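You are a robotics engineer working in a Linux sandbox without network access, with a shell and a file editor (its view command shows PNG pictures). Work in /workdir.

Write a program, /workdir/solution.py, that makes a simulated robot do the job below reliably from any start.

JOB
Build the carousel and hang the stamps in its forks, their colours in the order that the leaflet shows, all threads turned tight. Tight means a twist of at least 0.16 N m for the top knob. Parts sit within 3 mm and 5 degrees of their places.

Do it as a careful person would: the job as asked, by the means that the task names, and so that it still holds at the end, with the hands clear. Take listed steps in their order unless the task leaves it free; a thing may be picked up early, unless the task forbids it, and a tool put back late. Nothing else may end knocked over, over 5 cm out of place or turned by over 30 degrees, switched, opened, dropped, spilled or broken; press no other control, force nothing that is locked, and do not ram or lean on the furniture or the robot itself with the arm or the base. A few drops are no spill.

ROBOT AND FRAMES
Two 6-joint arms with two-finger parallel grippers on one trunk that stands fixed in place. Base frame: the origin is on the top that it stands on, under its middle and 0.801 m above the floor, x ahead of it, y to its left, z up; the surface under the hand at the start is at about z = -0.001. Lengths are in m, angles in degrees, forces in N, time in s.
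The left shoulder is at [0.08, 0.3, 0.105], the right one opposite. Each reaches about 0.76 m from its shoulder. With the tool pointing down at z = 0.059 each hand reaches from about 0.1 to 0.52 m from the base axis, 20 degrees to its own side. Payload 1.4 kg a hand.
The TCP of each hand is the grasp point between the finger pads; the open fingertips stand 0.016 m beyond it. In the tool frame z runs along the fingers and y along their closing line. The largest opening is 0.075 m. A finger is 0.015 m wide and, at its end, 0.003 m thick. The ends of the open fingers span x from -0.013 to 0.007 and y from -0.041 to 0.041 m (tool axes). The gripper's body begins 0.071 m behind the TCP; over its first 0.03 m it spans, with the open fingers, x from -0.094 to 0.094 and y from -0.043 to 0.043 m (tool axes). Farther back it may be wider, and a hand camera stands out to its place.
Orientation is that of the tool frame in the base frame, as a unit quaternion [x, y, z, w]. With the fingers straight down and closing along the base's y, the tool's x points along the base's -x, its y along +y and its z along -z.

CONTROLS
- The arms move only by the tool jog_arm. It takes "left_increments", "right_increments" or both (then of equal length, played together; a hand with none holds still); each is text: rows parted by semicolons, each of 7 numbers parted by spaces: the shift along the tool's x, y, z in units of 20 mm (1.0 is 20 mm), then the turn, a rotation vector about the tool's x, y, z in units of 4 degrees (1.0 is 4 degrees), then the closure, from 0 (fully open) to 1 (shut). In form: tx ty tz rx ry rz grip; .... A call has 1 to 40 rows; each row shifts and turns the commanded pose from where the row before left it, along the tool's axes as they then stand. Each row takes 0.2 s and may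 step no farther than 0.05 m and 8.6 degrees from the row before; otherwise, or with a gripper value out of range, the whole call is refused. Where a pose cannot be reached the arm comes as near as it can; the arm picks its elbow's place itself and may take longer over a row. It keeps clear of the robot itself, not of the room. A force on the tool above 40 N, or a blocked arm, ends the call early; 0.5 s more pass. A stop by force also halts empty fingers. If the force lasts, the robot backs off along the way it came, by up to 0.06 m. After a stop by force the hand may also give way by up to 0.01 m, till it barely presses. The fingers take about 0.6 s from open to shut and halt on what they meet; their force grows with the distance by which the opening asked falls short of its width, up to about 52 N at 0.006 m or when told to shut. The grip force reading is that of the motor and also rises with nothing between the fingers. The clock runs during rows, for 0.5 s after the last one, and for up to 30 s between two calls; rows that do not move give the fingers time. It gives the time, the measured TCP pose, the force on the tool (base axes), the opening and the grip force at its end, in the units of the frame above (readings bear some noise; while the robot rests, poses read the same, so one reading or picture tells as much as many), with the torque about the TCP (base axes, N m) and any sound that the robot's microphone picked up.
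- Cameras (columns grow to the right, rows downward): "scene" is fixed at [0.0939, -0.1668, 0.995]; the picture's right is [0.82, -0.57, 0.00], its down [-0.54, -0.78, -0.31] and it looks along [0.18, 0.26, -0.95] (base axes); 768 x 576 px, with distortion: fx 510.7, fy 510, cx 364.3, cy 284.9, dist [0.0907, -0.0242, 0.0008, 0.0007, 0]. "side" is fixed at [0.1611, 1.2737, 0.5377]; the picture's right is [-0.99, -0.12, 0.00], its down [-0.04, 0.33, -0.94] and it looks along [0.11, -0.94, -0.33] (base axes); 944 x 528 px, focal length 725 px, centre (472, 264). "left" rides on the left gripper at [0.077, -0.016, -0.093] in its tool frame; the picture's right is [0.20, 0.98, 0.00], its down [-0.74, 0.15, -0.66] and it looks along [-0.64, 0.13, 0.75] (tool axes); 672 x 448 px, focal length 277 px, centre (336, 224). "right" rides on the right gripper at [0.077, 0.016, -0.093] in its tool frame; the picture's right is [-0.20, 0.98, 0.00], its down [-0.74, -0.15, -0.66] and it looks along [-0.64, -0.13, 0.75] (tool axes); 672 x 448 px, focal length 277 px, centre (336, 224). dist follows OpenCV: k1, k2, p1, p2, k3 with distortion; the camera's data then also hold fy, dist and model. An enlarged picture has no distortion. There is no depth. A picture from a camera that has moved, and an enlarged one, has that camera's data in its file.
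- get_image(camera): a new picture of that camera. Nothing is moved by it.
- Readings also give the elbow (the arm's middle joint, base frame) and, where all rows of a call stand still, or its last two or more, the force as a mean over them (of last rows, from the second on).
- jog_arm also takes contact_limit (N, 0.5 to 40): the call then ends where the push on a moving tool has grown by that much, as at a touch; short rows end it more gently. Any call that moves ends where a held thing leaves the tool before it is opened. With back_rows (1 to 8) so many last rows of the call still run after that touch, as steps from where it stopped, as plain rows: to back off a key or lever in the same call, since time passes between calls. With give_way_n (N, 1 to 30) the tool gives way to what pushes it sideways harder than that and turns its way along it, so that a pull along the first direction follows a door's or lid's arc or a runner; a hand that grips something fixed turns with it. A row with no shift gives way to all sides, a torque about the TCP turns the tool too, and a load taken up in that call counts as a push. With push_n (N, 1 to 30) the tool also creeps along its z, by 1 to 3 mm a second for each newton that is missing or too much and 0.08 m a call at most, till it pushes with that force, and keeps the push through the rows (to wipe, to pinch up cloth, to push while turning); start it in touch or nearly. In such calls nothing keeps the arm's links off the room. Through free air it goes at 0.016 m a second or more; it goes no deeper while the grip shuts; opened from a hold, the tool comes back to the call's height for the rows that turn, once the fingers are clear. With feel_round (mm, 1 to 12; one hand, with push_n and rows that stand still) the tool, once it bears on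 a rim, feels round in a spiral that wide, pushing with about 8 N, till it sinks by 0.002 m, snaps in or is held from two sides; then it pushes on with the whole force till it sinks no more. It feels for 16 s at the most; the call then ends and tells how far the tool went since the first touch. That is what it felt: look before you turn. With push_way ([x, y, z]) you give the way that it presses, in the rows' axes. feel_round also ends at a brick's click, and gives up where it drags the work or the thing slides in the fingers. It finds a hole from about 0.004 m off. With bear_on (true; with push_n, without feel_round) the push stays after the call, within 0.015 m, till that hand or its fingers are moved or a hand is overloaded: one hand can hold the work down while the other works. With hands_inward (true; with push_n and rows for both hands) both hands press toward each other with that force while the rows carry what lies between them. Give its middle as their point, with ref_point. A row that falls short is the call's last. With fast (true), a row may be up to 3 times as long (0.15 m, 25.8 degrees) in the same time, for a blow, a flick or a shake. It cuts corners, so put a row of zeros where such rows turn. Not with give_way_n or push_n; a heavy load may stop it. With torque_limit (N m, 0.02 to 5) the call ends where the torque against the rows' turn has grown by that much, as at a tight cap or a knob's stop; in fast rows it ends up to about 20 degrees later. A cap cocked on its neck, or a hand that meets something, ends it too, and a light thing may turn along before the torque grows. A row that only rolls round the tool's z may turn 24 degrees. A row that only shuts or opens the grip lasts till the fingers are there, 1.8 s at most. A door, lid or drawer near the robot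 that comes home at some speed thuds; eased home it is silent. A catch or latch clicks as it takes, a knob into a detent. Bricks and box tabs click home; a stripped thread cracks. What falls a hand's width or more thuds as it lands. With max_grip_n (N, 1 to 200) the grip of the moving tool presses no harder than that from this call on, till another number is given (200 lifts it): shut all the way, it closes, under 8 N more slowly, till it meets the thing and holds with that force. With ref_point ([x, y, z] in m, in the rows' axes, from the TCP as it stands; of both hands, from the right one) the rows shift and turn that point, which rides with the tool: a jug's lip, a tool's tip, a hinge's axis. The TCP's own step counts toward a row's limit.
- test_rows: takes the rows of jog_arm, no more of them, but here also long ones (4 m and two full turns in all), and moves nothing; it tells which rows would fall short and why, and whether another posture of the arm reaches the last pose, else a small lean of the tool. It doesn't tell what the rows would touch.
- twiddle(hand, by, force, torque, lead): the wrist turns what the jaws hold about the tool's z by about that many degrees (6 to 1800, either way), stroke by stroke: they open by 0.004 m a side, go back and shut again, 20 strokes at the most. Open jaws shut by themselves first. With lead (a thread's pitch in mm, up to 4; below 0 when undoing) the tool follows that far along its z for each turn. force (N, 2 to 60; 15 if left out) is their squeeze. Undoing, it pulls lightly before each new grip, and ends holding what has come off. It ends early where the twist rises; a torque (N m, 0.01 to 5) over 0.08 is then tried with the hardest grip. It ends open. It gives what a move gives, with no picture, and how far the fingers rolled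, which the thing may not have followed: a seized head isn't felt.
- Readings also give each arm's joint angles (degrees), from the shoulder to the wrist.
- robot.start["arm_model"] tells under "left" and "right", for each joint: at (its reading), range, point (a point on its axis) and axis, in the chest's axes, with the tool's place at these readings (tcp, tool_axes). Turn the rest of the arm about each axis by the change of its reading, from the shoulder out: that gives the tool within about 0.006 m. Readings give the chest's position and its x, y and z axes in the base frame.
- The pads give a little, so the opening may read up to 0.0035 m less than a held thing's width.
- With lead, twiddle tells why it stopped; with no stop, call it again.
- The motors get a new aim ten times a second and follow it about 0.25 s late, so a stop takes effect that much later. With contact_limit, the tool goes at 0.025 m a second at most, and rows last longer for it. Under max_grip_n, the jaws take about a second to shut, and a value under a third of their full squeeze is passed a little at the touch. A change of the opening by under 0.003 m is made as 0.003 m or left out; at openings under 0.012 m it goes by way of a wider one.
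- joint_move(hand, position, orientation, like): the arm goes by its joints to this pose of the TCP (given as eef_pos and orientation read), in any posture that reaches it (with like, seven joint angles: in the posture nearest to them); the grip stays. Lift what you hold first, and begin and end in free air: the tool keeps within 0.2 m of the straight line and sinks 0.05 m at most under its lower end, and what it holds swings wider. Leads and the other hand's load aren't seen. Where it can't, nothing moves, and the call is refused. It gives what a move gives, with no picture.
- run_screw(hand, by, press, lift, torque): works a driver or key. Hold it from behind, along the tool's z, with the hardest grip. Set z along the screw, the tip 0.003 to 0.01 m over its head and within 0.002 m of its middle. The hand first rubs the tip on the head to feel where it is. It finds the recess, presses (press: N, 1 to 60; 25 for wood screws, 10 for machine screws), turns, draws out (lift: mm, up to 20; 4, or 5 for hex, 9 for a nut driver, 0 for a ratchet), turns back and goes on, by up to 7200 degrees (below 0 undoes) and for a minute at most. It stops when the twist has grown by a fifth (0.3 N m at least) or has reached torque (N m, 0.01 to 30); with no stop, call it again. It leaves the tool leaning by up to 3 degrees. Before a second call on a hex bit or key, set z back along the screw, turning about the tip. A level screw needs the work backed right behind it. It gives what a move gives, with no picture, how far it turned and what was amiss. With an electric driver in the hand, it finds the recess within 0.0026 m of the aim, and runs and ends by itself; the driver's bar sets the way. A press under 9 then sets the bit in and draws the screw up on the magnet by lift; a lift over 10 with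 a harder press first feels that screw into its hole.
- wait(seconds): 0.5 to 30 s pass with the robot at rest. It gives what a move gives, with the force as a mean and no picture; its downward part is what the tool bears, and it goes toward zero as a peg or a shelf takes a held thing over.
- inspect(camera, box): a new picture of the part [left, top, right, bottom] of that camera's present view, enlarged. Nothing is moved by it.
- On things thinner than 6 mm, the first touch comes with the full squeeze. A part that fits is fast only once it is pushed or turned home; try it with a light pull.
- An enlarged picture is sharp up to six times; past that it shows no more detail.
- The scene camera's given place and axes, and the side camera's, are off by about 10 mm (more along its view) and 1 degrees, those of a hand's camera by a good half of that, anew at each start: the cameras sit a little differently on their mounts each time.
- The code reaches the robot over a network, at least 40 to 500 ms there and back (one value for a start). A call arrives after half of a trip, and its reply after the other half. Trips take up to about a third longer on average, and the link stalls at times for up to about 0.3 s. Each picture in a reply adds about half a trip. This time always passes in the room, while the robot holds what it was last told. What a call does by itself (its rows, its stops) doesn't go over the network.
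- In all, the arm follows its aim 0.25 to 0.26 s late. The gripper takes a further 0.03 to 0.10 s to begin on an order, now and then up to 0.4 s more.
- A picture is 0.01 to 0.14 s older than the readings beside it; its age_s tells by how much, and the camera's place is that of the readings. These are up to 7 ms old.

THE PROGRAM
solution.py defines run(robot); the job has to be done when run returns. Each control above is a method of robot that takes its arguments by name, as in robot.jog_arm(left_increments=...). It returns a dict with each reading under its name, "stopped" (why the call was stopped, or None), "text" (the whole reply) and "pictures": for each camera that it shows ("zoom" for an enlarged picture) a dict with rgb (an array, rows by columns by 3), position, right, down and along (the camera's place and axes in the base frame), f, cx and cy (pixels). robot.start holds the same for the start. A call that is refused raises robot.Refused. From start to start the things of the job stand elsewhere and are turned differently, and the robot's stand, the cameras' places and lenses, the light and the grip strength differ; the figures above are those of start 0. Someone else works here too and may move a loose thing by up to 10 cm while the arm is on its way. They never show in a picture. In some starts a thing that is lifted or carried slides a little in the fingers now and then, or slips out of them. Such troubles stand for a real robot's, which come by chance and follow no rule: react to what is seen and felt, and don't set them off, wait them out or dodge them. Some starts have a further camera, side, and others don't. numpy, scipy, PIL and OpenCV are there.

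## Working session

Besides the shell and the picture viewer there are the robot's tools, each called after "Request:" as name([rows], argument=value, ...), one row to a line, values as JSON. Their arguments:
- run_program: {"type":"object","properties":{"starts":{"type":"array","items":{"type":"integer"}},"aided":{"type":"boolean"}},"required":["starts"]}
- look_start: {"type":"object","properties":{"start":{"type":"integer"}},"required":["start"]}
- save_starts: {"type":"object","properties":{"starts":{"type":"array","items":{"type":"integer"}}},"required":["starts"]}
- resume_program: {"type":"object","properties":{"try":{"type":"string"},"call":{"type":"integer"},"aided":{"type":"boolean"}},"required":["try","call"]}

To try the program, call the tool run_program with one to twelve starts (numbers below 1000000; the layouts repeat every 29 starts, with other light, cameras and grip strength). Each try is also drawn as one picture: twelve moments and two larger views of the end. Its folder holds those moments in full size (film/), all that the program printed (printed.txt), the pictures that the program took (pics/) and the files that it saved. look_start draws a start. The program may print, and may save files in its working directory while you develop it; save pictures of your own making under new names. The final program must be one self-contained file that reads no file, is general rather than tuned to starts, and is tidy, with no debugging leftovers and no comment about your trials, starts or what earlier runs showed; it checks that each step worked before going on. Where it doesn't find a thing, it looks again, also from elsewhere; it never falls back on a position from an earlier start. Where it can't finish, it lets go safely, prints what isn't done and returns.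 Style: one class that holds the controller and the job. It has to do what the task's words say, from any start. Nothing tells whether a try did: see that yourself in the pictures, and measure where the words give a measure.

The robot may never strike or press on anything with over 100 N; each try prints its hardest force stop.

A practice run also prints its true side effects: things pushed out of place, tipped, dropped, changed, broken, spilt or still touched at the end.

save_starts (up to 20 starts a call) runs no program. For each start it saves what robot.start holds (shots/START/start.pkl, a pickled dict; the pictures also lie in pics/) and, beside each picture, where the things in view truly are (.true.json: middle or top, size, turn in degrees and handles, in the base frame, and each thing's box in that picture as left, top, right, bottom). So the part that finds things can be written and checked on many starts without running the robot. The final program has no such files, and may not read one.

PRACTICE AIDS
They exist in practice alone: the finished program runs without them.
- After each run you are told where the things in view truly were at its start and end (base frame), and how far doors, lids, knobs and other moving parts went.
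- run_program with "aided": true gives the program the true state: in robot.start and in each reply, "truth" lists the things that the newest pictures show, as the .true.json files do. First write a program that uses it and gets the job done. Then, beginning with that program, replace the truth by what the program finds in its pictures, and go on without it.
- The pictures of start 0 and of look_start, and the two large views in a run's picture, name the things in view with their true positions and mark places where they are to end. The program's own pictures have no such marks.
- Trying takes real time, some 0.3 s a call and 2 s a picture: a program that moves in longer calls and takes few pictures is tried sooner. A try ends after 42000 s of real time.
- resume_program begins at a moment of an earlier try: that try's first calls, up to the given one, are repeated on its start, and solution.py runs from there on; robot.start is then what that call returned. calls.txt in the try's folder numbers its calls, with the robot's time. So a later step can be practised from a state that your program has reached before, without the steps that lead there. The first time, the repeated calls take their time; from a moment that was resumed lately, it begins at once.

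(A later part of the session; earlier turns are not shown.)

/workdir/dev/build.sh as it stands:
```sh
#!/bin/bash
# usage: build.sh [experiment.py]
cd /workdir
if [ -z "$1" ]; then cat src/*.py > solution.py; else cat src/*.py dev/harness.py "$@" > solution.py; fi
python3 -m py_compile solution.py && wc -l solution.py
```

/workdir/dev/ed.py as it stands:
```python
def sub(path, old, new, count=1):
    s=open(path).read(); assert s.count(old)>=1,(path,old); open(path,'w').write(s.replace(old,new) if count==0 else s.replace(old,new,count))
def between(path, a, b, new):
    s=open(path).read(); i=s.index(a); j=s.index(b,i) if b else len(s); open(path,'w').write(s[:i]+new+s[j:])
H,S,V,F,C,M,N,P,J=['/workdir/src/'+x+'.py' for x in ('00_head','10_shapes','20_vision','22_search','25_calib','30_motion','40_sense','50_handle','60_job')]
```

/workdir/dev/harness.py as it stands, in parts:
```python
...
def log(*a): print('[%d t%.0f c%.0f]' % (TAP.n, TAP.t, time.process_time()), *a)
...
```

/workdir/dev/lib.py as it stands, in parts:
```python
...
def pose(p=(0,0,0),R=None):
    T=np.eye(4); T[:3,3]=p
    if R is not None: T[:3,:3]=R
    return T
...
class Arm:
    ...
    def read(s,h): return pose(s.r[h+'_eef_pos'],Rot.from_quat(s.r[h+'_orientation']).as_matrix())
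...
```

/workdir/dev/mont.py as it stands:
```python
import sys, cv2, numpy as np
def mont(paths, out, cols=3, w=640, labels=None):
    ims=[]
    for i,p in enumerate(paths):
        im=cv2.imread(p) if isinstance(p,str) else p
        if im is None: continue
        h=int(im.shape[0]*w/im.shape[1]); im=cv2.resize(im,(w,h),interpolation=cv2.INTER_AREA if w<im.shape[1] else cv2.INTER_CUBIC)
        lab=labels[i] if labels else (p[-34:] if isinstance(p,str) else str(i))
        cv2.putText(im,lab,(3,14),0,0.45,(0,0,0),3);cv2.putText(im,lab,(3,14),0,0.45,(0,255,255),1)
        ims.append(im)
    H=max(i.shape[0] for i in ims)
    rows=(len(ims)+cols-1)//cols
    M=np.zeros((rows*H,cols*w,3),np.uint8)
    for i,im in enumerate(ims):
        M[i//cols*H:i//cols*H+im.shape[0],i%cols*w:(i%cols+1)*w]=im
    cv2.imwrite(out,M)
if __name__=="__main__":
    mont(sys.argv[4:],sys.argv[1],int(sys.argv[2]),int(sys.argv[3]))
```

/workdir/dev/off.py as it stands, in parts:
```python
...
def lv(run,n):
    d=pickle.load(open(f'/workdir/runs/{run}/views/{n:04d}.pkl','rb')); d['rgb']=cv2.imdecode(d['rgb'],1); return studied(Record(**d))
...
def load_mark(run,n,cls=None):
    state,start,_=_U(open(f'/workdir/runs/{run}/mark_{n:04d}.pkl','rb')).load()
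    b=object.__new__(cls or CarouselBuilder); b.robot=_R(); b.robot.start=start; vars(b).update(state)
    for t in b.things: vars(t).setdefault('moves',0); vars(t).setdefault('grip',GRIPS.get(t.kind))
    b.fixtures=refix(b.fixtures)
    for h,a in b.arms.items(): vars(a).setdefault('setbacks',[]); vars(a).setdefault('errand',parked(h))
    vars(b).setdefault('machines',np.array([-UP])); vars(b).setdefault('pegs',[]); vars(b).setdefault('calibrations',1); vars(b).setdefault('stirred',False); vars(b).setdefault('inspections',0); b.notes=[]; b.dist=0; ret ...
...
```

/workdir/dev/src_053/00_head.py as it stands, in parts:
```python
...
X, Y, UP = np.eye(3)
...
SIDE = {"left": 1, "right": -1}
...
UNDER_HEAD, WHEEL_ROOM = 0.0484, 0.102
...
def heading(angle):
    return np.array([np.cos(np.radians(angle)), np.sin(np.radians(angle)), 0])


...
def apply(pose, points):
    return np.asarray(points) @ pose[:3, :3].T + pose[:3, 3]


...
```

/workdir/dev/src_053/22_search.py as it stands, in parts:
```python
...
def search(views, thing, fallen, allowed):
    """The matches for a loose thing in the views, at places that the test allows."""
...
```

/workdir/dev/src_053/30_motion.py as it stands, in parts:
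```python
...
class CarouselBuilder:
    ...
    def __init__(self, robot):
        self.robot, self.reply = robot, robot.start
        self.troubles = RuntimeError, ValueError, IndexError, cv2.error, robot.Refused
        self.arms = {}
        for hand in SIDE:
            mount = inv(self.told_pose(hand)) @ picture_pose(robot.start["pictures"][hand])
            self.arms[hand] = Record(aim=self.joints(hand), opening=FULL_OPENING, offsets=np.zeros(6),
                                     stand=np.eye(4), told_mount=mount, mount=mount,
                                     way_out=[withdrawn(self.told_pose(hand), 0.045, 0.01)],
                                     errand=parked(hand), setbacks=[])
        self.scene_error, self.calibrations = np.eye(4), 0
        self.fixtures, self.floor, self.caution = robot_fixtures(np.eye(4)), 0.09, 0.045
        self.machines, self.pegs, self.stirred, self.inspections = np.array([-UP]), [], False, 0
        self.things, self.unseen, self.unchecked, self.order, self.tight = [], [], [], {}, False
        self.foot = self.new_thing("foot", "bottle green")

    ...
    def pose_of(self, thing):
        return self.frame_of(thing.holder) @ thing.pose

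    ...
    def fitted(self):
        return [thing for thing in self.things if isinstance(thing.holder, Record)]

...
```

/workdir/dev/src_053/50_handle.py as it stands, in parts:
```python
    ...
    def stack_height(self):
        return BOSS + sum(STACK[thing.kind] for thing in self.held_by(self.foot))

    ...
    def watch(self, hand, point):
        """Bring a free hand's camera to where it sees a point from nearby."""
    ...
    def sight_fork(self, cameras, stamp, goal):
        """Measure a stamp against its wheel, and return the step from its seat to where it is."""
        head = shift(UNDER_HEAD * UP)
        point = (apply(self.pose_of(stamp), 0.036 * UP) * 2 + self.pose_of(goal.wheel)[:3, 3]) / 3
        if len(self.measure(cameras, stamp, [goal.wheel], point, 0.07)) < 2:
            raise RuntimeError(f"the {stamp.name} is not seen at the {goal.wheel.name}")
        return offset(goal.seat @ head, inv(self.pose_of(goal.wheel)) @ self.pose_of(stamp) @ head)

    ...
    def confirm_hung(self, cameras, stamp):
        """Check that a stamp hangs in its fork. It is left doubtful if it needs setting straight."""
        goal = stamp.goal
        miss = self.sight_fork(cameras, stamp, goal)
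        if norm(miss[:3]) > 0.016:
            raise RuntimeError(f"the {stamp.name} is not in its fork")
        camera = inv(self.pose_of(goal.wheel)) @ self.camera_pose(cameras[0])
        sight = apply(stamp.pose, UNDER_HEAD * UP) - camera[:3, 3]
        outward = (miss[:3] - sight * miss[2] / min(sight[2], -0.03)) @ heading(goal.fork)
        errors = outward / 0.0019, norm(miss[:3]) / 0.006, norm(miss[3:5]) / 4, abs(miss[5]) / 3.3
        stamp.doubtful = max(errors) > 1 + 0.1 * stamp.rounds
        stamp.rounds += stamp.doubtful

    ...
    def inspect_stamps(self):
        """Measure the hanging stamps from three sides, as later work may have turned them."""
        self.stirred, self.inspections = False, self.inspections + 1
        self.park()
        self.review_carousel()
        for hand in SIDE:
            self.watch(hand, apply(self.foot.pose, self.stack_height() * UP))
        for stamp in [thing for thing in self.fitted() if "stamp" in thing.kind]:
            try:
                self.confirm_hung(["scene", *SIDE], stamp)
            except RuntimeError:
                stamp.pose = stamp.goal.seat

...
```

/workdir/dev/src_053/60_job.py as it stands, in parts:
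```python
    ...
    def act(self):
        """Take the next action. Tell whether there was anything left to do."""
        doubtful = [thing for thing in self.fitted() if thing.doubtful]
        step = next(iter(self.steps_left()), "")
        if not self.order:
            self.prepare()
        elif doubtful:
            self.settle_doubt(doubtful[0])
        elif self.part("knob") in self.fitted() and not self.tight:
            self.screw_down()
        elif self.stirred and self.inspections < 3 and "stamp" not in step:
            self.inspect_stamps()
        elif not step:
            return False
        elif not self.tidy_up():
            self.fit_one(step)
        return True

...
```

```bash
cd /workdir && cat dev/harness.py; cat > dev/insp.py <<'EOF'
import re,glob,numpy as np
rows=[]
for f in sorted(glob.glob('runs/0[3-9]*/log.txt')):
    for l in open(f):
        m=re.search(r'^\[(\d+).*INSP (\w+) \[(.*?)\] \[(.*?)\] \[(.*?)\] true r(\S+) yaw (\S+)',l)
        if m:
            d=np.array(m[3].split(),float); a=np.array(m[4].split(),float); sc=[float(x) for x in m[5].split(',')]
            rows.append((f[5:-8],m[1],m[2],d,a,sc,float(m[6]),float(m[7])))
e=np.array([r[3][0]-r[6] for r in rows]); y=np.array([r[4][2]-r[7] for r in rows])
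print(len(rows),'r err mean %.2f sd %.2f'%(e.mean(),e.std()),'yaw err sd %.2f'%y.std())
print('measured r percentiles',np.percentile([r[3][0] for r in rows],[5,50,75,90,95,99]).round(1))
for r,a,b in zip(rows,e,y):
    if abs(a)>1.4 or abs(b)>2.2 or r[6]>1.2 or r[3][0]>1.0: print(*r)
EOF
python3 dev/insp.py
```

```text
# ===================================================================== dev harness
import os, sys, time, pickle, traceback
np.set_printoptions(suppress=True, precision=2, linewidth=200)
U6 = np.array([1000, 1000, 1000, 1, 1, 1])
class Tap:
    def __init__(s, robot):
        s.r = robot; s.start = robot.start; s.Refused = robot.Refused; s.n = 0; s.np = 0; s.truth = robot.start.get('truth'); s.t = 0
        s.f = open('replies.txt', 'w', buffering=1)
    def __getattr__(s, name):
        def call(**k):
            r = getattr(s.r, name)(**k); s.n += 1
            if r.get('truth'): s.truth = r['truth']
            if name in ('inspect', 'get_image'): s.np += 1
            elif name == 'test_rows': print(s.n, name, r['text'], file=s.f)
            else:
                s.t = r.get('time_s', s.t)
                print(s.n, name, {a: (b.count(';') + 1 if 'incr' in a else b) for a, b in k.items()}, r['text'].replace('\n', ' | '), file=s.f)
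                if 'out of reach' in r['text']: log('STOPPED short', r['text'].split('as the arm can')[1].split('\n')[0][:110])
                if r.get('stopped'): log('STOPPED', r['stopped'][:110])
                for key in r:
                    if 'sound' in key or 'heard' in key: log('SOUND', key, r[key])
            return r
        return call
TAP = None; MARKS = True; STOP = None
def log(*a): print('[%d t%.0f c%.0f]' % (TAP.n, TAP.t, time.process_time()), *a)
def overlay(view, items, name):
    im = (255 * (view.rgb[..., ::-1] / 255.) ** 0.75).astype('u1').copy()
    for (kind, pose, screens), col in zip(items, [(255, 0, 255), (0, 255, 0), (255, 255, 0)] * 9):
        for u in outline(view, kind, pose, screens, 260)[1]: cv2.circle(im, tuple(int(x) for x in np.round((u - 0.5) * 16)), 13, col, -1, cv2.LINE_AA, 4)
    os.makedirs('ov', exist_ok=True)
    cv2.imwrite('ov/%04d_%s_%s.jpg' % (getattr(view, 'n', TAP.n), view.camera, name.replace(' ', '_')), im[::-1, ::-1] if view.camera in SIDE else im)
def true_miss(s, stamp, goal):
    try:
        w = next(t for t in TAP.truth if t['name'] == goal.wheel.kind); p = apply(s.pose_of(stamp), 0.034 * UP) - s.pose_of(goal.wheel)[:3, 3] - 0.009 * UP
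        t = min((t for t in TAP.truth if t['name'] == 'office stamp'), key=lambda t: norm(np.subtract(t['centre'], w['centre']) - p)); d = np.subtract(t['centre'], w['centre'])
        return 'true r%.1f yaw %.1f' % ((norm(d[:2]) - FORK_RADIUS[goal.wheel.kind]) * 1000, wrap(t['yaw'] - 90 - w['yaw'], KINDS[goal.wheel.kind].period)) if norm(d - p) < 0.02 else ''
    except Exception as e: return ''
class Dev(CarouselBuilder):
    def snap(s, *a):
        v = super().snap(*a); v.n = TAP.n
        os.makedirs('views', exist_ok=True)
        pickle.dump({**vars(v), 'rgb': cv2.imencode('.jpg', v.rgb, [1, 96])[1]}, open('views/%04d.pkl' % v.n, 'wb'))
        return v
    def play(s, hand, postures, *a, **k):
        before = s.arms[hand].aim.copy(); ok = super().play(hand, postures, *a, **k)
        print(TAP.n, SIDE[hand], int(ok), *np.round(np.r_[s.arms[hand].aim, s.joints(hand), postures[-1], postures[-2] if len(postures) > 1 else before], 3), file=open('joints.txt', 'a'))
        return ok
    def find(s, thing, views):
        ok = super().find(thing, views)
        log('find', thing.name, ok, ok and (apply(thing.pose, shape_of(thing.kind).middle) * 1000, round(lean(thing.pose))))
        return ok
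    def match(s, view, thing):
        m = super().match(view, thing); s.shown.setdefault(view.n, (view, []))[1].append((thing.kind, m.pose, s.screens(view, thing)))
        print(TAP.n, view.camera, thing.name, '%.2f' % m.score, (m.step * U6).round(1), file=open('match.txt', 'a')); s.sc.append(round(float(m.score), 2)); return m
    def shows(s, view, thing):
        s.shown = {}; s.sc = []; r = super().shows(view, thing); log(' shows', thing.name, r, s.sc); s.shown = {}; return r
    def measure(s, cameras, thing, *a, **k):
        s.shown = {}; s.sc = []; r = super().measure(cameras, thing, *a, **k)
        for view, items in s.shown.values(): overlay(view, items, thing.name if thing else 'carousel')
        s.shown = {}; return r
    def sight_rod(s, *a):
        try: r = super().sight_rod(*a)
        except RuntimeError: log(' rod unseen', s.sc); raise
        log(' rod', (r[:3, 3] * 1000).round(1), 'lean %.1f' % lean(r), s.sc); return r
    def confirm_on_rod(s, *a):
        s.shown = {}; s.sc = []
        try: super().confirm_on_rod(*a)
        finally:
            for view, items in s.shown.values(): overlay(view, items, a[1].name)
            log(' onrod', s.sc); s.shown = {}
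    def let_down(s, hand, thing, low, stride):
        s.lags = []; r = super().let_down(hand, thing, low, stride); log(' down', round(low * 1000), r, s.lags); return r
    def glide(s, hand, goal, *a):
        r = super().glide(hand, goal, *a); vars(s).setdefault('lags', []).append(round(float((s.tool(hand) - goal)[2, 3]) * 1000, 1)); return r
    def find_turn(s, view, wheel):
        a = bearing(wheel.pose[:3, 0]); super().find_turn(view, wheel); log(' turn', wheel.name, round(wrap(bearing(wheel.pose[:3, 0]) - a)))
    def sight_fork(s, hand, stamp, goal):
        try: r = super().sight_fork(hand, stamp, goal)
        except RuntimeError: log(' fork unseen', s.sc); raise
        R = turn(UP, -goal.fork)[:3, :3]; log(' fork' if len(hand) == 1 else ' INSP ' + stamp.paint, (R @ r[:3] * 1000).round(1), (R @ r[3:]).round(1), s.sc, true_miss(s, stamp, goal)); return r
    def thread_left(s, hand):
        a = s.foot.pose[:3, 3].copy(); r = super().thread_left(hand); s.tl = ('left %.1f' % (r * 1000), s.sc, ((s.foot.pose[:3, 3] - a) * 1000).round(1)); return r
    def stroke(s, hand, tilt, facings, *a):
        r = super().stroke(hand, tilt, facings, *a); log(' stroke', hand, tilt, round(facings[0] - facings[-1]), r, *s.tl); return r
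    def act(s):
        if MARKS and s.order: s.mark('%04d' % (TAP.n + 1))
        if STOP and STOP(s): return False
        return super().act()
    def steer(s, hand, goal, *a, **k):
        n = TAP.n; r = super().steer(hand, goal, *a, **k); print(TAP.n, 'steer', TAP.n - n, (offset(s.tool(hand), goal) * U6).round(1), file=open('match.txt', 'a')); return r
    def see(s, hand, thing):
        a = s.pose_of(thing) @ shift(shape_of(thing.kind).middle); r = super().see(hand, thing); log(' see', thing.name, s.sc, (offset(a, s.pose_of(thing) @ shift(shape_of(thing.kind).middle)) * U6).round(1)); return r
    def pick(s, p, *a):
        a_, b = p.tool, p.goal.pose @ inv(p.grasp)
        log('PICK', p.thing.name, p.hand, 'cost %.1f' % p.cost, 'grip %.0f/%.0f' % (p.grip.height * 1000, p.grip.spread * 1000), 'pick %.0f/%.0f place %.0f/%.0f' % (wrap(bearing(a_[:3, 1]) - 90), 180 - lean(a_), wrap(bearing(b[:3, 1]) - 90), 180 - lean(b)), (p.tool[:3, 3] * 1000).round(), (p.goal.pose[:3, 3] * 1000).round(), p.goal.spin)
        return super().pick(p, *a)
    def put_down(s, thing, goal):
        log('PUT DOWN', thing.name, (goal.pose[:3, 3] * 1000).round(), round(lean(goal.pose))); return super().put_down(thing, goal)
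    def mark(s, name):
        s.reply = s.robot.wait(seconds=0.5); print(TAP.n, name, file=open('marks.txt', 'a'))
        pickle.dump(({k: v for k, v in vars(s).items() if k not in ('robot', 'troubles')}, s.robot.start, TAP.n), open('mark_%s.pkl' % name, 'wb'))
class _U(pickle.Unpickler):
    def find_class(s, m, n):
        try: return super().find_class(m, n)
        except Exception: return RuntimeError
def begin(robot, resume=None):
    global TAP
    sys.stdout = open('log.txt', 'w', buffering=1); cv2.setNumThreads(1)
    TAP = Tap(robot)
    if resume:
        state, TAP.start, TAP.n = _U(open('/workdir/runs/' + resume, 'rb')).load(); state.pop('troubles', 0)
    b = Dev(TAP)
    b.shown = {}
    if resume:
        if 'plan' in state: state['order'] = state.pop('plan')
        vars(b).update(state); vars(b).setdefault('unseen', [])
        for a in b.arms.values(): a.aim = a.aim - vars(a).pop('lag', 0)
        if not hasattr(b.foot, 'holder'):
            for t in b.things: t.holder = None
            b.floor, b.caution = PEGS, 0; b.foot.pose = shift(apply(b.foot.pose, 0.05 * UP) - 0.05 * UP)
        for t in b.things:
            for k, v in dict(grip=GRIPS.get(t.kind), goal=None, doubtful=False, rounds=0, moves=0, misses=[]).items(): vars(t).setdefault(k, v)
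        for h, a in b.arms.items(): vars(a).setdefault('way_out', []); vars(a).setdefault('setbacks', []); vars(a).setdefault('errand', parked(h))
        if 'unchecked' not in state: b.unchecked = b.loose()
    return b
323 r err mean -0.07 sd 0.50 yaw err sd 0.52
measured r percentiles [-1.5 -0.9 -0.4  0.4  1.1  2.1]
044_start96 1206 purple [ 1.1 -0.5  1.2] [ 0.  -0.7 -2.6] [0.78, 0.66, 0.71, 0.58, 0.68, 0.62] 2.4 -2.0
044_start97 1410 red [ 2.4 -3.8 -2.4] [-0.5  0.3 -1.2] [0.23, 0.5, 0.59, 0.65, 0.27, 0.61] -0.8 0.0
044_start98 1586 purple [ 1.4 -0.7  0.5] [-0.6  0.1 -1.9] [0.74, 0.6, 0.69, 0.6, 0.73, 0.64] 1.0 -2.0
048_start18 1787 white [1.5 1.5 2.2] [-1.7 -1.8  2.3] [0.75, 0.71, 0.54, 0.6, 0.68, 0.53] 1.0 2.0
048_start22 1390 purple [ 0.8 -0.8  0.3] [-0.1  0.2 -4.1] [0.7, 0.6, 0.6, 0.61, 0.67, 0.7] 1.4 -4.0
048_start22 1396 pink [1.8 0.9 0.9] [-0.2  0.   0. ] [0.73, 0.61, 0.67, 0.54, 0.64, 0.63] 1.2 0.0
048_start22 1486 pink [2.4 0.5 0.1] [ 0.5  0.5 -0.8] [0.85, 0.58, 0.58, 0.6, 0.71, 0.64] 2.3 0.0
051_start28 1561 black [2.1 0.4 1.5] [-0.8 -0.7  0.1] [0.79, 0.64, 0.75, 0.66, 0.7, 0.7] 2.9 0.0
051_start54 2295 green [1.4 1.1 0.8] [-0.1 -0.5 -0.9] [0.78, 0.57, 0.64, 0.64, 0.0, 0.71] 0.5 -1.0
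051_start54 2307 purple [1.4 1.2 0.4] [0.9 0.4 2.2] [0.76, 0.64, 0.61, 0.58, 0.7, 0.62] 0.9 1.0
051_start56 2269 purple [ 1.3 -1.1 -2.5] [ 1.2  3.3 -1.1] [0.68, 0.66, 0.67, 0.63, 0.67, 0.7] 0.9 -1.0
051_start56 2272 teal [ 1.4 -0.9  0.8] [-0.8 -0.8 -3.9] [0.74, 0.69, 0.6, 0.64, 0.79, 0.65] 1.4 -4.0
051_start57 1360 purple [1.3 0.  0.6] [ 0.1 -0.1 -2.1] [0.7, 0.62, 0.57, 0.55, 0.73, 0.52] 2.2 -2.0
051_start57 1363 teal [ 2.3 -0.   0.3] [-0.3  0.1 -1.4] [0.81, 0.65, 0.66, 0.53, 0.77, 0.54] 2.2 -1.0
051_start57 2077 teal [1.1 1.3 0.8] [ 0.7 -0.7 -3.6] [0.61, 0.54, 0.7, 0.62, 0.72, 0.68] 1.0 -3.0
051_start57 2080 pink [2.1 0.7 0.5] [ 0.1  0.4 -1.1] [0.65, 0.55, 0.7, 0.61, 0.6, 0.71] 1.5 -1.0
051_start73 2185 orange [ 1.5 -0.2 -0.1] [0.3 0.6 0.1] [0.7, 0.6, 0.64, 0.59, 0.7, 0.66] 1.7 -1.0
051_start73 2206 teal [1.3 0.  1.2] [ 0.7 -1.3  0.9] [0.69, 0.64, 0.67, 0.51, 0.71, 0.59] 1.4 1.0
```

```bash
cd /workdir && cat > dev/insp2.py <<'EOF'
exec(open('dev/off.py').read())
import copy
rows=[]
for f in sorted(glob.glob('runs/0[45]*/log.txt')):
    run=f[5:-8]; L=open(f).read().split('\n'); b=None; lastn=-99
    for l in L:
        m=re.search(r'^\[(\d+).*INSP (\w+) \[(.*?)\] \[(.*?)\] \[(.*?)\] true r(\S+) yaw (\S+)',l)
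        if not m: continue
        n=int(m[1])
        try:
            if n-lastn>10:
                marks=[int(x.split()[0]) for x in open(f'runs/{run}/marks.txt')]
                before=load_mark(run,max(k for k in marks if k<=n)); b=load_mark(run,min(k for k in marks if k>n))
            lastn=n; views=[lv(run,k) for k in (n-2,n-1,n)]
        except Exception as e: continue
        st=next(t for t in b.things if t.paint==m[2] and 'stamp' in t.kind); old=next(t for t in before.things if t.paint==m[2] and 'stamp' in t.kind)
        out=[]
        for use in ([0],[1,2]):
            keep=[t.pose.copy() for t in (b.foot,st.goal.wheel,st)]; st.pose=old.pose.copy(); st.doubtful=False
            it=iter(views[k] for k in use); b.look=lambda *a: next(it)
            try:
                miss=b.sight_fork([views[k].camera for k in use],st,st.goal)
                camera = inv(b.pose_of(st.goal.wheel)) @ views[0].pose
                sight = apply(st.pose, UNDER_HEAD * UP) - camera[:3, 3]
                o=(miss[:3] - sight * miss[2] / min(sight[2], -0.03)) @ heading(st.goal.fork)
                out+=[o*1000,norm(miss[:3])*1000,norm(miss[3:5]),miss[5]]
            except RuntimeError: out+=[np.nan]*4
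            b.foot.pose,st.goal.wheel.pose,st.pose=keep
        rows.append((run,n,m[2],float(m[6]),float(m[7]),np.array(out),float(m[3].split()[0])))
pickle.dump(rows,open('/tmp/insp2.pkl','wb'))
O=np.array([r[5] for r in rows]); T=np.array([r[3:5] for r in rows])
for nm,k in(('scene',0),('hands',4)):
    e=O[:,k]-T[:,0]; y=O[:,k+3]-T[:,1]
    print(nm,len(e),'unseen',np.isnan(e).sum(),'r err %.2f sd %.2f'%(np.nanmean(e),np.nanstd(e)),np.nanpercentile(e,[0,1,5,95,99,100]),'yaw sd %.2f'%np.nanstd(y),'alarms',[(O[:,k]>1.3).sum(),(O[:,k]>1.9).sum(),(O[:,k+1]>6).sum(),(O[:,k+2]>4).sum(),(abs(O[:,k+3])>3.3).sum()])
for r in rows:
    if r[3]>1.3 or r[5][0]>1.3: print(*r)
EOF
time python3 dev/insp2.py
```

```text
Still running in the background as job /tmp/bash_jobs.1000/51d5ee06fd50 (pid 9112).
```

```bash
cat /tmp/bash_jobs.1000/51d5ee06fd50/stdout; tail -5 /tmp/bash_jobs.1000/51d5ee06fd50/stderr
```

```text
scene 214 unseen 9 r err -0.23 sd 0.47 [-1.26 -1.24 -1.07  0.5   0.78  0.98] yaw sd 0.95 alarms [np.int64(3), np.int64(1), np.int64(0), np.int64(1), np.int64(10)]
hands 214 unseen 0 r err 0.33 sd 0.81 [-2.37 -1.91 -0.85  1.62  2.6   3.44] yaw sd 0.83 alarms [np.int64(13), np.int64(3), np.int64(0), np.int64(0), np.int64(9)]
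044_start96 1206 purple 2.4 -2.0 [ 1.24  1.37  1.21 -2.02  1.62  1.97  1.02 -1.77] 1.1
048_start18 1787 white 1.0 2.0 [1.33 2.04 0.44 2.29 1.47 1.96 0.46 1.98] 1.5
048_start22 1390 purple 1.4 -4.0 [ 0.46  1.36  0.72 -3.89  1.07  1.93  0.55 -4.29] 0.8
048_start22 1396 pink 1.2 0.0 [1.68 2.33 0.39 0.04 1.79 2.2  1.18 0.34] 1.8
048_start22 1486 pink 2.3 0.0 [ 2.23  2.55  0.91 -0.7   2.27  2.58  0.27 -0.71] 2.4

real	11m24.057s
user	11m19.284s
sys	0m1.868s
```

```bash
cd /workdir && cat > /tmp/p2.py <<'EOF'
exec(open('dev/ed.py').read())
sub(P,'''        """Measure the hanging stamps from three sides, as later work may have turned them."""
''','''        """Measure the hanging stamps from above and from three sides, as work may have moved them."""
''')
sub(P,'''        for hand in SIDE:
            self.watch(hand, apply(self.foot.pose, self.stack_height() * UP))
        for stamp in [thing for thing in self.fitted() if "stamp" in thing.kind]:
            try:
                self.confirm_hung(["scene", *SIDE], stamp)
            except RuntimeError:
                stamp.pose = stamp.goal.seat
''','''        for hands in ([], list(SIDE)):
            for hand in hands:
                self.watch(hand, apply(self.foot.pose, self.stack_height() * UP))
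            for stamp in [one for one in self.fitted() if "stamp" in one.kind and not one.doubtful]:
                try:
                    self.confirm_hung(["scene"] + hands, stamp)
                except RuntimeError:
                    stamp.pose = stamp.goal.seat
''')
sub(P,'''        errors = outward / 0.0019, norm(miss[:3]) / 0.006, norm(miss[3:5]) / 4, abs(miss[5]) / 3.3
''','''        leeway = 0.0013 if "scene" in cameras else 0.0019
        errors = outward / leeway, norm(miss[:3]) / 0.006, norm(miss[3:5]) / 4, abs(miss[5]) / 3.3
''')
sub(J,"self.inspections < 3","self.inspections < 4")
EOF
python3 /tmp/p2.py; cat dev/e9.py; grep -h "Looking again" runs/04[0-9]*/printed.txt runs/04[0-9]*/log.txt runs/05[013]*/printed.txt runs/05[01]*/log.txt 2>/dev/null | sed -E 's/(red|orange|yellow|green|blue|black) stamp/L stamp/; s/(white|purple|teal|pink) stamp/S stamp/' | sort | uniq -c | sort -rn; for d in runs/04[0-9]* runs/05[013]*; do n=$(cat $d/printed.txt $d/log.txt 2>/dev/null | grep -c "slipped"); i=$(cat $d/log.txt 2>/dev/null| grep -c inject); [ $n -gt 0 ] && echo -n "${d#runs/}:$n($i) "; done; ls -d runs/04[0-9]* runs/05[013]* | wc -l
```

```text
import resource
RESUME = None
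PATIENCE = 9
def run(robot):
    b = begin(robot, RESUME)
    try:
        b.build(); b.finish()
    except Exception: traceback.print_exc(file=sys.stdout)
    log('END', resource.getrusage(resource.RUSAGE_SELF).ru_maxrss // 1024, 'MB')
      6 Looking again: the tube is not where it was.
      6 Looking again: the L stamp cannot be brought to its place.
      5 Looking again: the large wheel did not go over the rod.
      4 Looking again: the small wheel slipped out of the fingers.
      4 Looking again: the hand met something on its way to the tube.
      3 Looking again: the small wheel sticks on the rod.
      3 Looking again: the large wheel slipped out of the fingers.
      3 Looking again: the large wheel is not seen at the rod.
      3 Looking again: the hand met something on its way to the S stamp.
      3 Looking again: the S stamp did not stay where it was put.
      2 Looking again: the tube slipped out of the fingers.
      2 Looking again: the large wheel sticks on the rod.
      2 Looking again: the large wheel is not where it was.
      2 Looking again: the S stamp slipped out of the fingers.
      2 Looking again: the S stamp is not where it was.
      2 Looking again: the L stamp slipped out of the fingers.
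      1 Looking again: the right arm cannot reach.
      1 Looking again: the right arm cannot get down to the work top.
      1 Looking again: the large wheel did not stay where it was put.
      1 Looking again: the knob is not where it was.
      1 Looking again: the knob did not stay where it was put.
      1 Looking again: the S stamp has turned in the fingers.
      1 Looking again: the L stamp lies askew in the fingers.
      1 Looking again: the L stamp is not where it was.
      1 Looking again: the L stamp did not stay where it was put.
044_start87:1(0) 044_start97:1(0) 046_start18:1(0) 047_start21:1(0) 047_start22:1(0) 047_start23:1(0) 047_start24:1(0) 049_start52:1(0) 051_start28:2(0) 051_start57:1(0) 053_start48:2(0) 52
```

```bash
cd /workdir && sed -i 's/^PATIENCE = 9/PATIENCE = 13/' dev/e9.py && dev/build.sh dev/e9.py && rm -rf runs/04[0-3]_*/views runs/03*/views; df -h . | tail -1
```

```text
2684 solution.py
/dev/vda        252G   24G   58G  29% /
```

Request:
run_program(starts=[79,80,81,82,86], aided=true)

```text
start 79: the program ran to its end; ended at 1637 s after 1416 calls; force stops 0; side effects: none; picture: runs/054_start79/film.png
truly, at the start (base frame, m): carousel foot middle [0.264, 0.206, 0.103], turned -96.0 degrees; spacer tube middle [0.234, -0.144, 0.042], turned 144.0 degrees; large wheel middle [0.352, -0.006, 0.017], turned -91.0 degrees; office stamp middle [0.288, 0.39, 0.042], turned 10.0 degrees; office stamp middle [0.31, 0.502, 0.042], turned -98.0 degrees; office stamp middle [0.359, 0.414, 0.042], turned -138.0 degrees; office stamp middle [0.236, 0.541, 0.042], turned -89.0 degrees; office stamp middle [0.238, 0.397, 0.042], turned -89.0 degrees; office stamp middle [0.398, 0.298, 0.042], turned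 -98.0 degrees; spacer tube middle [0.283, -0.147, 0.042], turned -176.0 degrees; small wheel middle [0.38, -0.163, 0.017], turned -91.0 degrees; office stamp middle [0.346, 0.56, 0.042], turned -69.0 degrees; office stamp middle [0.237, 0.469, 0.042], turned -89.0 degrees; office stamp middle [0.239, 0.325, 0.042], turned -89.0 degrees; office stamp middle [0.289, 0.455, 0.042], turned 4.0 degrees; top knob middle [0.206, -0.059, 0.016], turned -91.0 degrees
truly, at the end (base frame, m): carousel foot middle [0.314, 0.183, 0.103], turned -144.0 degrees; spacer tube middle [0.314, 0.182, 0.056], turned 176.0 degrees; large wheel middle [0.314, 0.182, 0.099], turned 74.0 degrees; office stamp middle [0.383, 0.199, 0.079], turned -75.0 degrees; office stamp middle [0.333, 0.251, 0.079], turned 164.0 degrees; office stamp middle [0.265, 0.234, 0.079], turned -137.0 degrees; office stamp middle [0.245, 0.164, 0.079], turned -75.0 degrees; office stamp middle [0.294, 0.114, 0.079], turned -17.0 degrees; office stamp middle [0.363, 0.131, 0.079], turned 45.0 degrees; spacer tube middle [0.314, 0.182, 0.142], turned -139.0 degrees; small wheel middle [0.314, 0.182, 0.185], turned -26.0 degrees; office stamp middle [0.297, 0.146, 0.165], turned -26.0 degrees; office stamp middle [0.35, 0.164, 0.165], turned 65.0 degrees; office stamp middle [0.33, 0.219, 0.165], turned 155.0 degrees; office stamp middle [0.277, 0.199, 0.165], turned -117.0 degrees; top knob middle [0.314, 0.183, 0.211], turned -153.0 degrees

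start 80: the program ran to its end; ended at 1702 s after 1419 calls; force stops 0; side effects: none; picture: runs/054_start80/film.png
truly, at the start (base frame, m): carousel foot middle [0.282, 0.146, 0.094], turned -95.0 degrees; spacer tube middle [0.169, 0.105, 0.024], turned -40.0 degrees; large wheel middle [0.315, -0.039, 0.007], turned -90.0 degrees; office stamp middle [0.312, 0.384, 0.032], turned -91.0 degrees; office stamp middle [0.351, 0.436, 0.032], turned -90.0 degrees; office stamp middle [0.264, 0.477, 0.032], turned -169.0 degrees; office stamp middle [0.215, 0.507, 0.032], turned -90.0 degrees; office stamp middle [0.216, 0.363, 0.032], turned -90.0 degrees; office stamp middle [0.391, 0.246, 0.024], turned -128.0 degrees; spacer tube middle [0.227, -0.203, 0.032], turned 70.0 degrees; small wheel middle [0.317, -0.222, 0.007], turned -176.0 degrees; office stamp middle [0.328, 0.499, 0.032], turned 18.0 degrees; office stamp middle [0.215, 0.435, 0.032], turned -90.0 degrees; office stamp middle [0.216, 0.291, 0.032], turned -90.0 degrees; office stamp middle [0.259, 0.382, 0.032], turned -159.0 degrees; top knob middle [0.194, -0.037, 0.015], turned -165.0 degrees
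truly, at the end (base frame, m): carousel foot middle [0.287, 0.151, 0.094], turned -147.0 degrees; spacer tube middle [0.287, 0.15, 0.046], turned -110.0 degrees; large wheel middle [0.288, 0.15, 0.089], turned 75.0 degrees; office stamp middle [0.269, 0.08, 0.069], turned -16.0 degrees; office stamp middle [0.337, 0.099, 0.069], turned 43.0 degrees; office stamp middle [0.356, 0.168, 0.069], turned -77.0 degrees; office stamp middle [0.306, 0.219, 0.069], turned 165.0 degrees; office stamp middle [0.238, 0.201, 0.069], turned -136.0 degrees; office stamp middle [0.219, 0.131, 0.069], turned -74.0 degrees; spacer tube middle [0.287, 0.15, 0.132], turned 99.0 degrees; small wheel middle [0.288, 0.15, 0.175], turned 16.0 degrees; office stamp middle [0.3, 0.112, 0.155], turned 15.0 degrees; office stamp middle [0.328, 0.161, 0.155], turned 105.0 degrees; office stamp middle [0.276, 0.188, 0.155], turned -163.0 degrees; office stamp middle [0.249, 0.14, 0.155], turned -73.0 degrees; top knob middle [0.287, 0.151, 0.201], turned 152.0 degrees

start 81: the program ran to its end; ended at 1403 s after 1698 calls; force stops 0; side effects: none; picture: runs/054_start81/film.png
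truly, at the start (base frame, m): carousel foot middle [0.308, 0.085, 0.103], turned -161.0 degrees; spacer tube middle [0.137, -0.163, 0.034], turned 157.0 degrees; large wheel middle [0.333, -0.104, 0.017], turned -11.0 degrees; office stamp middle [0.34, 0.293, 0.042], turned -100.0 degrees; office stamp middle [0.406, 0.294, 0.042], turned 91.0 degrees; office stamp middle [0.364, 0.435, 0.042], turned -100.0 degrees; office stamp middle [0.297, 0.446, 0.042], turned -100.0 degrees; office stamp middle [0.294, 0.317, 0.042], turned 104.0 degrees; office stamp middle [0.387, 0.21, 0.042], turned 10.0 degrees; spacer tube middle [0.218, -0.239, 0.042], turned 77.0 degrees; small wheel middle [0.304, -0.268, 0.017], turned -100.0 degrees; office stamp middle [0.431, 0.423, 0.042], turned -100.0 degrees; office stamp middle [0.285, 0.375, 0.042], turned -100.0 degrees; office stamp middle [0.179, 0.236, 0.011], turned -109.0 degrees; office stamp middle [0.382, 0.353, 0.042], turned -88.0 degrees; top knob middle [0.168, -0.05, 0.016], turned 103.0 degrees
truly, at the end (base frame, m): carousel foot middle [0.308, 0.085, 0.103], turned -161.0 degrees; spacer tube middle [0.308, 0.085, 0.056], turned -154.0 degrees; large wheel middle [0.308, 0.085, 0.099], turned -133.0 degrees; office stamp middle [0.329, 0.017, 0.079], turned 15.0 degrees; office stamp middle [0.378, 0.068, 0.079], turned -103.0 degrees; office stamp middle [0.358, 0.137, 0.079], turned 135.0 degrees; office stamp middle [0.287, 0.153, 0.079], turned -163.0 degrees; office stamp middle [0.239, 0.103, 0.079], turned 76.0 degrees; office stamp middle [0.259, 0.034, 0.079], turned 137.0 degrees; spacer tube middle [0.308, 0.086, 0.142], turned -146.0 degrees; small wheel middle [0.308, 0.085, 0.185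], turned -87.0 degrees; office stamp middle [0.431, 0.423, 0.042], turned -100.0 degrees; office stamp middle [0.285, 0.375, 0.042], turned -100.0 degrees; office stamp middle [0.194, 0.478, 0.034], turned 169.0 degrees; office stamp middle [0.382, 0.353, 0.042], turned -88.0 degrees; top knob middle [-0.005, -0.063, 0.014], turned 163.0 degrees

start 82: the program ran to its end; ended at 1608 s after 1726 calls; force stops 0; side effects: none; picture: runs/054_start82/film.png
truly, at the start (base frame, m): carousel foot middle [0.365, 0.205, 0.094], turned -88.0 degrees; spacer tube middle [0.203, -0.047, 0.033], turned -123.0 degrees; large wheel middle [0.346, 0.007, 0.008], turned -104.0 degrees; office stamp middle [0.368, 0.415, 0.033], turned -99.0 degrees; office stamp middle [0.446, 0.476, 0.033], turned -99.0 degrees; office stamp middle [0.39, 0.557, 0.033], turned -99.0 degrees; office stamp middle [0.323, 0.568, 0.033], turned -99.0 degrees; office stamp middle [0.431, 0.407, 0.033], turned 2.0 degrees; office stamp middle [0.357, 0.344, 0.033], turned -99.0 degrees; spacer tube middle [0.238, -0.108, 0.033], turned 161.0 degrees; small wheel middle [0.338, -0.152, 0.008], turned -104.0 degrees; office stamp middle [0.457, 0.547, 0.033], turned -99.0 degrees; office stamp middle [0.311, 0.496, 0.033], turned -99.0 degrees; office stamp middle [0.207, 0.343, 0.002], turned -108.0 degrees; office stamp middle [0.387, 0.468, 0.033], turned -162.0 degrees; top knob middle [0.213, 0.198, 0.007], turned 47.0 degrees
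truly, at the end (base frame, m): carousel foot middle [0.37, 0.206, 0.094], turned -137.0 degrees; spacer tube middle [0.37, 0.205, 0.047], turned -125.0 degrees; large wheel middle [0.37, 0.205, 0.09], turned 52.0 degrees; office stamp middle [0.395, 0.139, 0.07], turned 21.0 degrees; office stamp middle [0.44, 0.194, 0.07], turned 80.0 degrees; office stamp middle [0.414, 0.261, 0.07], turned 143.0 degrees; office stamp middle [0.344, 0.271, 0.07], turned -158.0 degrees; office stamp middle [0.3, 0.216, 0.07], turned -99.0 degrees; office stamp middle [0.326, 0.149, 0.07], turned -39.0 degrees; spacer tube middle [0.37, 0.206, 0.133], turned -158.0 degrees; small wheel middle [0.37, 0.205, 0.176], turned -82.0 degrees; office stamp middle [0.33, 0.199, 0.156], turned -82.0 degrees; office stamp middle [0.375, 0.165, 0.156], turned 7.0 degrees; office stamp middle [0.41, 0.21, 0.156], turned 97.0 degrees; office stamp middle [0.364, 0.245, 0.156], turned -171.0 degrees; top knob middle [0.37, 0.206, 0.202], turned -23.0 degrees

start 86: the program ran to its end; ended at 2690 s after 2055 calls; force stops 0; side effects: none; picture: runs/054_start86/film.png
truly, at the start (base frame, m): carousel foot middle [0.253, 0.162, 0.098], turned -72.0 degrees; spacer tube middle [0.2, -0.139, 0.029], turned 174.0 degrees; large wheel middle [0.33, -0.007, 0.012], turned -80.0 degrees; office stamp middle [0.198, 0.401, 0.037], turned -90.0 degrees; office stamp middle [0.283, 0.466, 0.037], turned -80.0 degrees; office stamp middle [0.203, 0.525, 0.037], turned -80.0 degrees; office stamp middle [0.136, 0.513, 0.037], turned -80.0 degrees; office stamp middle [0.268, 0.381, 0.037], turned -81.0 degrees; office stamp middle [0.288, 0.321, 0.037], turned -164.0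 degrees; spacer tube middle [0.294, -0.188, 0.037], turned -80.0 degrees; small wheel middle [0.388, -0.156, 0.012], turned -80.0 degrees; office stamp middle [0.197, 0.472, 0.037], turned 39.0 degrees; office stamp middle [0.258, 0.547, 0.037], turned -43.0 degrees; office stamp middle [0.175, 0.3, 0.037], turned -80.0 degrees; office stamp middle [0.249, 0.433, 0.037], turned 8.0 degrees; top knob middle [0.21, -0.037, 0.019], turned -91.0 degrees
truly, at the end (base frame, m): carousel foot middle [0.252, 0.168, 0.098], turned -80.0 degrees; spacer tube middle [0.253, 0.168, 0.137], turned -142.0 degrees; large wheel middle [0.253, 0.168, 0.094], turned 158.0 degrees; office stamp middle [0.263, 0.098, 0.074], turned 6.0 degrees; office stamp middle [0.319, 0.142, 0.074], turned 69.0 degrees; office stamp middle [0.308, 0.212, 0.074], turned 129.0 degrees; office stamp middle [0.244, 0.238, 0.074], turned -170.0 degrees; office stamp middle [0.187, 0.194, 0.074], turned -112.0 degrees; office stamp middle [0.196, 0.125, 0.074], turned -54.0 degrees; spacer tube middle [0.252, 0.168, 0.051], turned -82.0 degrees; small wheel middle [0.252, 0.168, 0.18], turned -102.0 degrees; office stamp middle [0.291, 0.158, 0.16], turned -100.0 degrees; office stamp middle [0.26, 0.207, 0.16], turned 169.0 degrees; office stamp middle [0.213, 0.177, 0.16], turned -103.0 degrees; office stamp middle [0.244, 0.129, 0.16], turned -13.0 degrees; top knob middle [0.252, 0.168, 0.206], turned -111.0 degrees
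```

```bash
cd /workdir && for s in 79 80 81 82 86; do echo == $s; grep -h -E "Looking|SOUND|STOPPED|Not done|built" runs/054_start$s/log.txt | cut -c1-130 | uniq -c; grep -c INSP runs/054_start$s/log.txt; done; grep -n -E "knob" runs/054_start81/log.txt | cut -c1-170 | head -50
```

```text
== 79
      1 [685 t722 c113] STOPPED stopped in row 7 (right hand): the held thing left the tool; the commanded pose is now the measured one
      1 Looking again: the tube slipped out of the fingers.
      1 The carousel is built and filled.
16
== 80
      1 The carousel is built and filled.
16
== 81
      1 Looking again: the tube is not where it was.
     13 Looking again: the knob cannot be brought to its place.
      1 Not done: 1 x knob not fitted; 4 x small stamp not fitted; the knob is not tight.
6
== 82
      1 Looking again: the tube is not where it was.
      1 The carousel is built and filled.
16
== 86
      1 [456 t535 c63] STOPPED short : row 7 (row 7: the arm would meet the robot's body; short by 0.003 m and 3.0 degrees)
      1 [711 t795 c86] STOPPED short : row 12 (row 12: the arm would meet the robot's body; short by 0.004 m and 3.0 degrees)
      1 [972 t1104 c127] STOPPED stopped in row 5 (left hand): the held thing left the tool; the commanded pose is now the measured one
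      1 Looking again: the small wheel slipped out of the fingers.
      1 The carousel is built and filled.
35
16:[153 t152 c34] find knob True (array([162.64, -44.56,  17.01]), 175)
163:[1180 t957 c146] find knob True (array([ -9.98, -61.7 ,  15.98]), 89)
198:Looking again: the knob cannot be brought to its place.
211:[1385 t1183 c174] find knob True (array([-10.02, -61.73,  15.78]), 89)
212:Looking again: the knob cannot be brought to its place.
225:[1413 t1195 c186] find knob True (array([-10.02, -61.71,  15.76]), 89)
226:Looking again: the knob cannot be brought to its place.
239:[1440 t1215 c197] find knob True (array([-10.08, -61.76,  15.11]), 89)
240:Looking again: the knob cannot be brought to its place.
253:[1468 t1234 c208] find knob True (array([-10.06, -61.76,  15.29]), 89)
254:Looking again: the knob cannot be brought to its place.
267:[1496 t1253 c219] find knob True (array([-10.02, -61.73,  15.75]), 89)
268:Looking again: the knob cannot be brought to its place.
281:[1523 t1271 c229] find knob True (array([-10.01, -61.73,  15.9 ]), 89)
282:Looking again: the knob cannot be brought to its place.
295:[1551 t1289 c239] find knob True (array([-10.05, -61.71,  15.53]), 89)
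296:Looking again: the knob cannot be brought to its place.
309:[1579 t1308 c250] find knob True (array([ -9.97, -61.75,  16.13]), 89)
310:Looking again: the knob cannot be brought to its place.
323:[1607 t1326 c261] find knob True (array([-10.02, -61.71,  15.72]), 89)
324:Looking again: the knob cannot be brought to its place.
337:[1634 t1346 c272] find knob True (array([-10.07, -61.75,  15.15]), 89)
338:Looking again: the knob cannot be brought to its place.
351:[1661 t1364 c283] find knob True (array([-10.03, -61.72,  15.78]), 89)
352:Looking again: the knob cannot be brought to its place.
365:[1689 t1383 c294] find knob True (array([-10.05, -61.71,  15.58]), 89)
366:Looking again: the knob cannot be brought to its place.
367:Not done: 1 x knob not fitted; 4 x small stamp not fitted; the knob is not tight.
```

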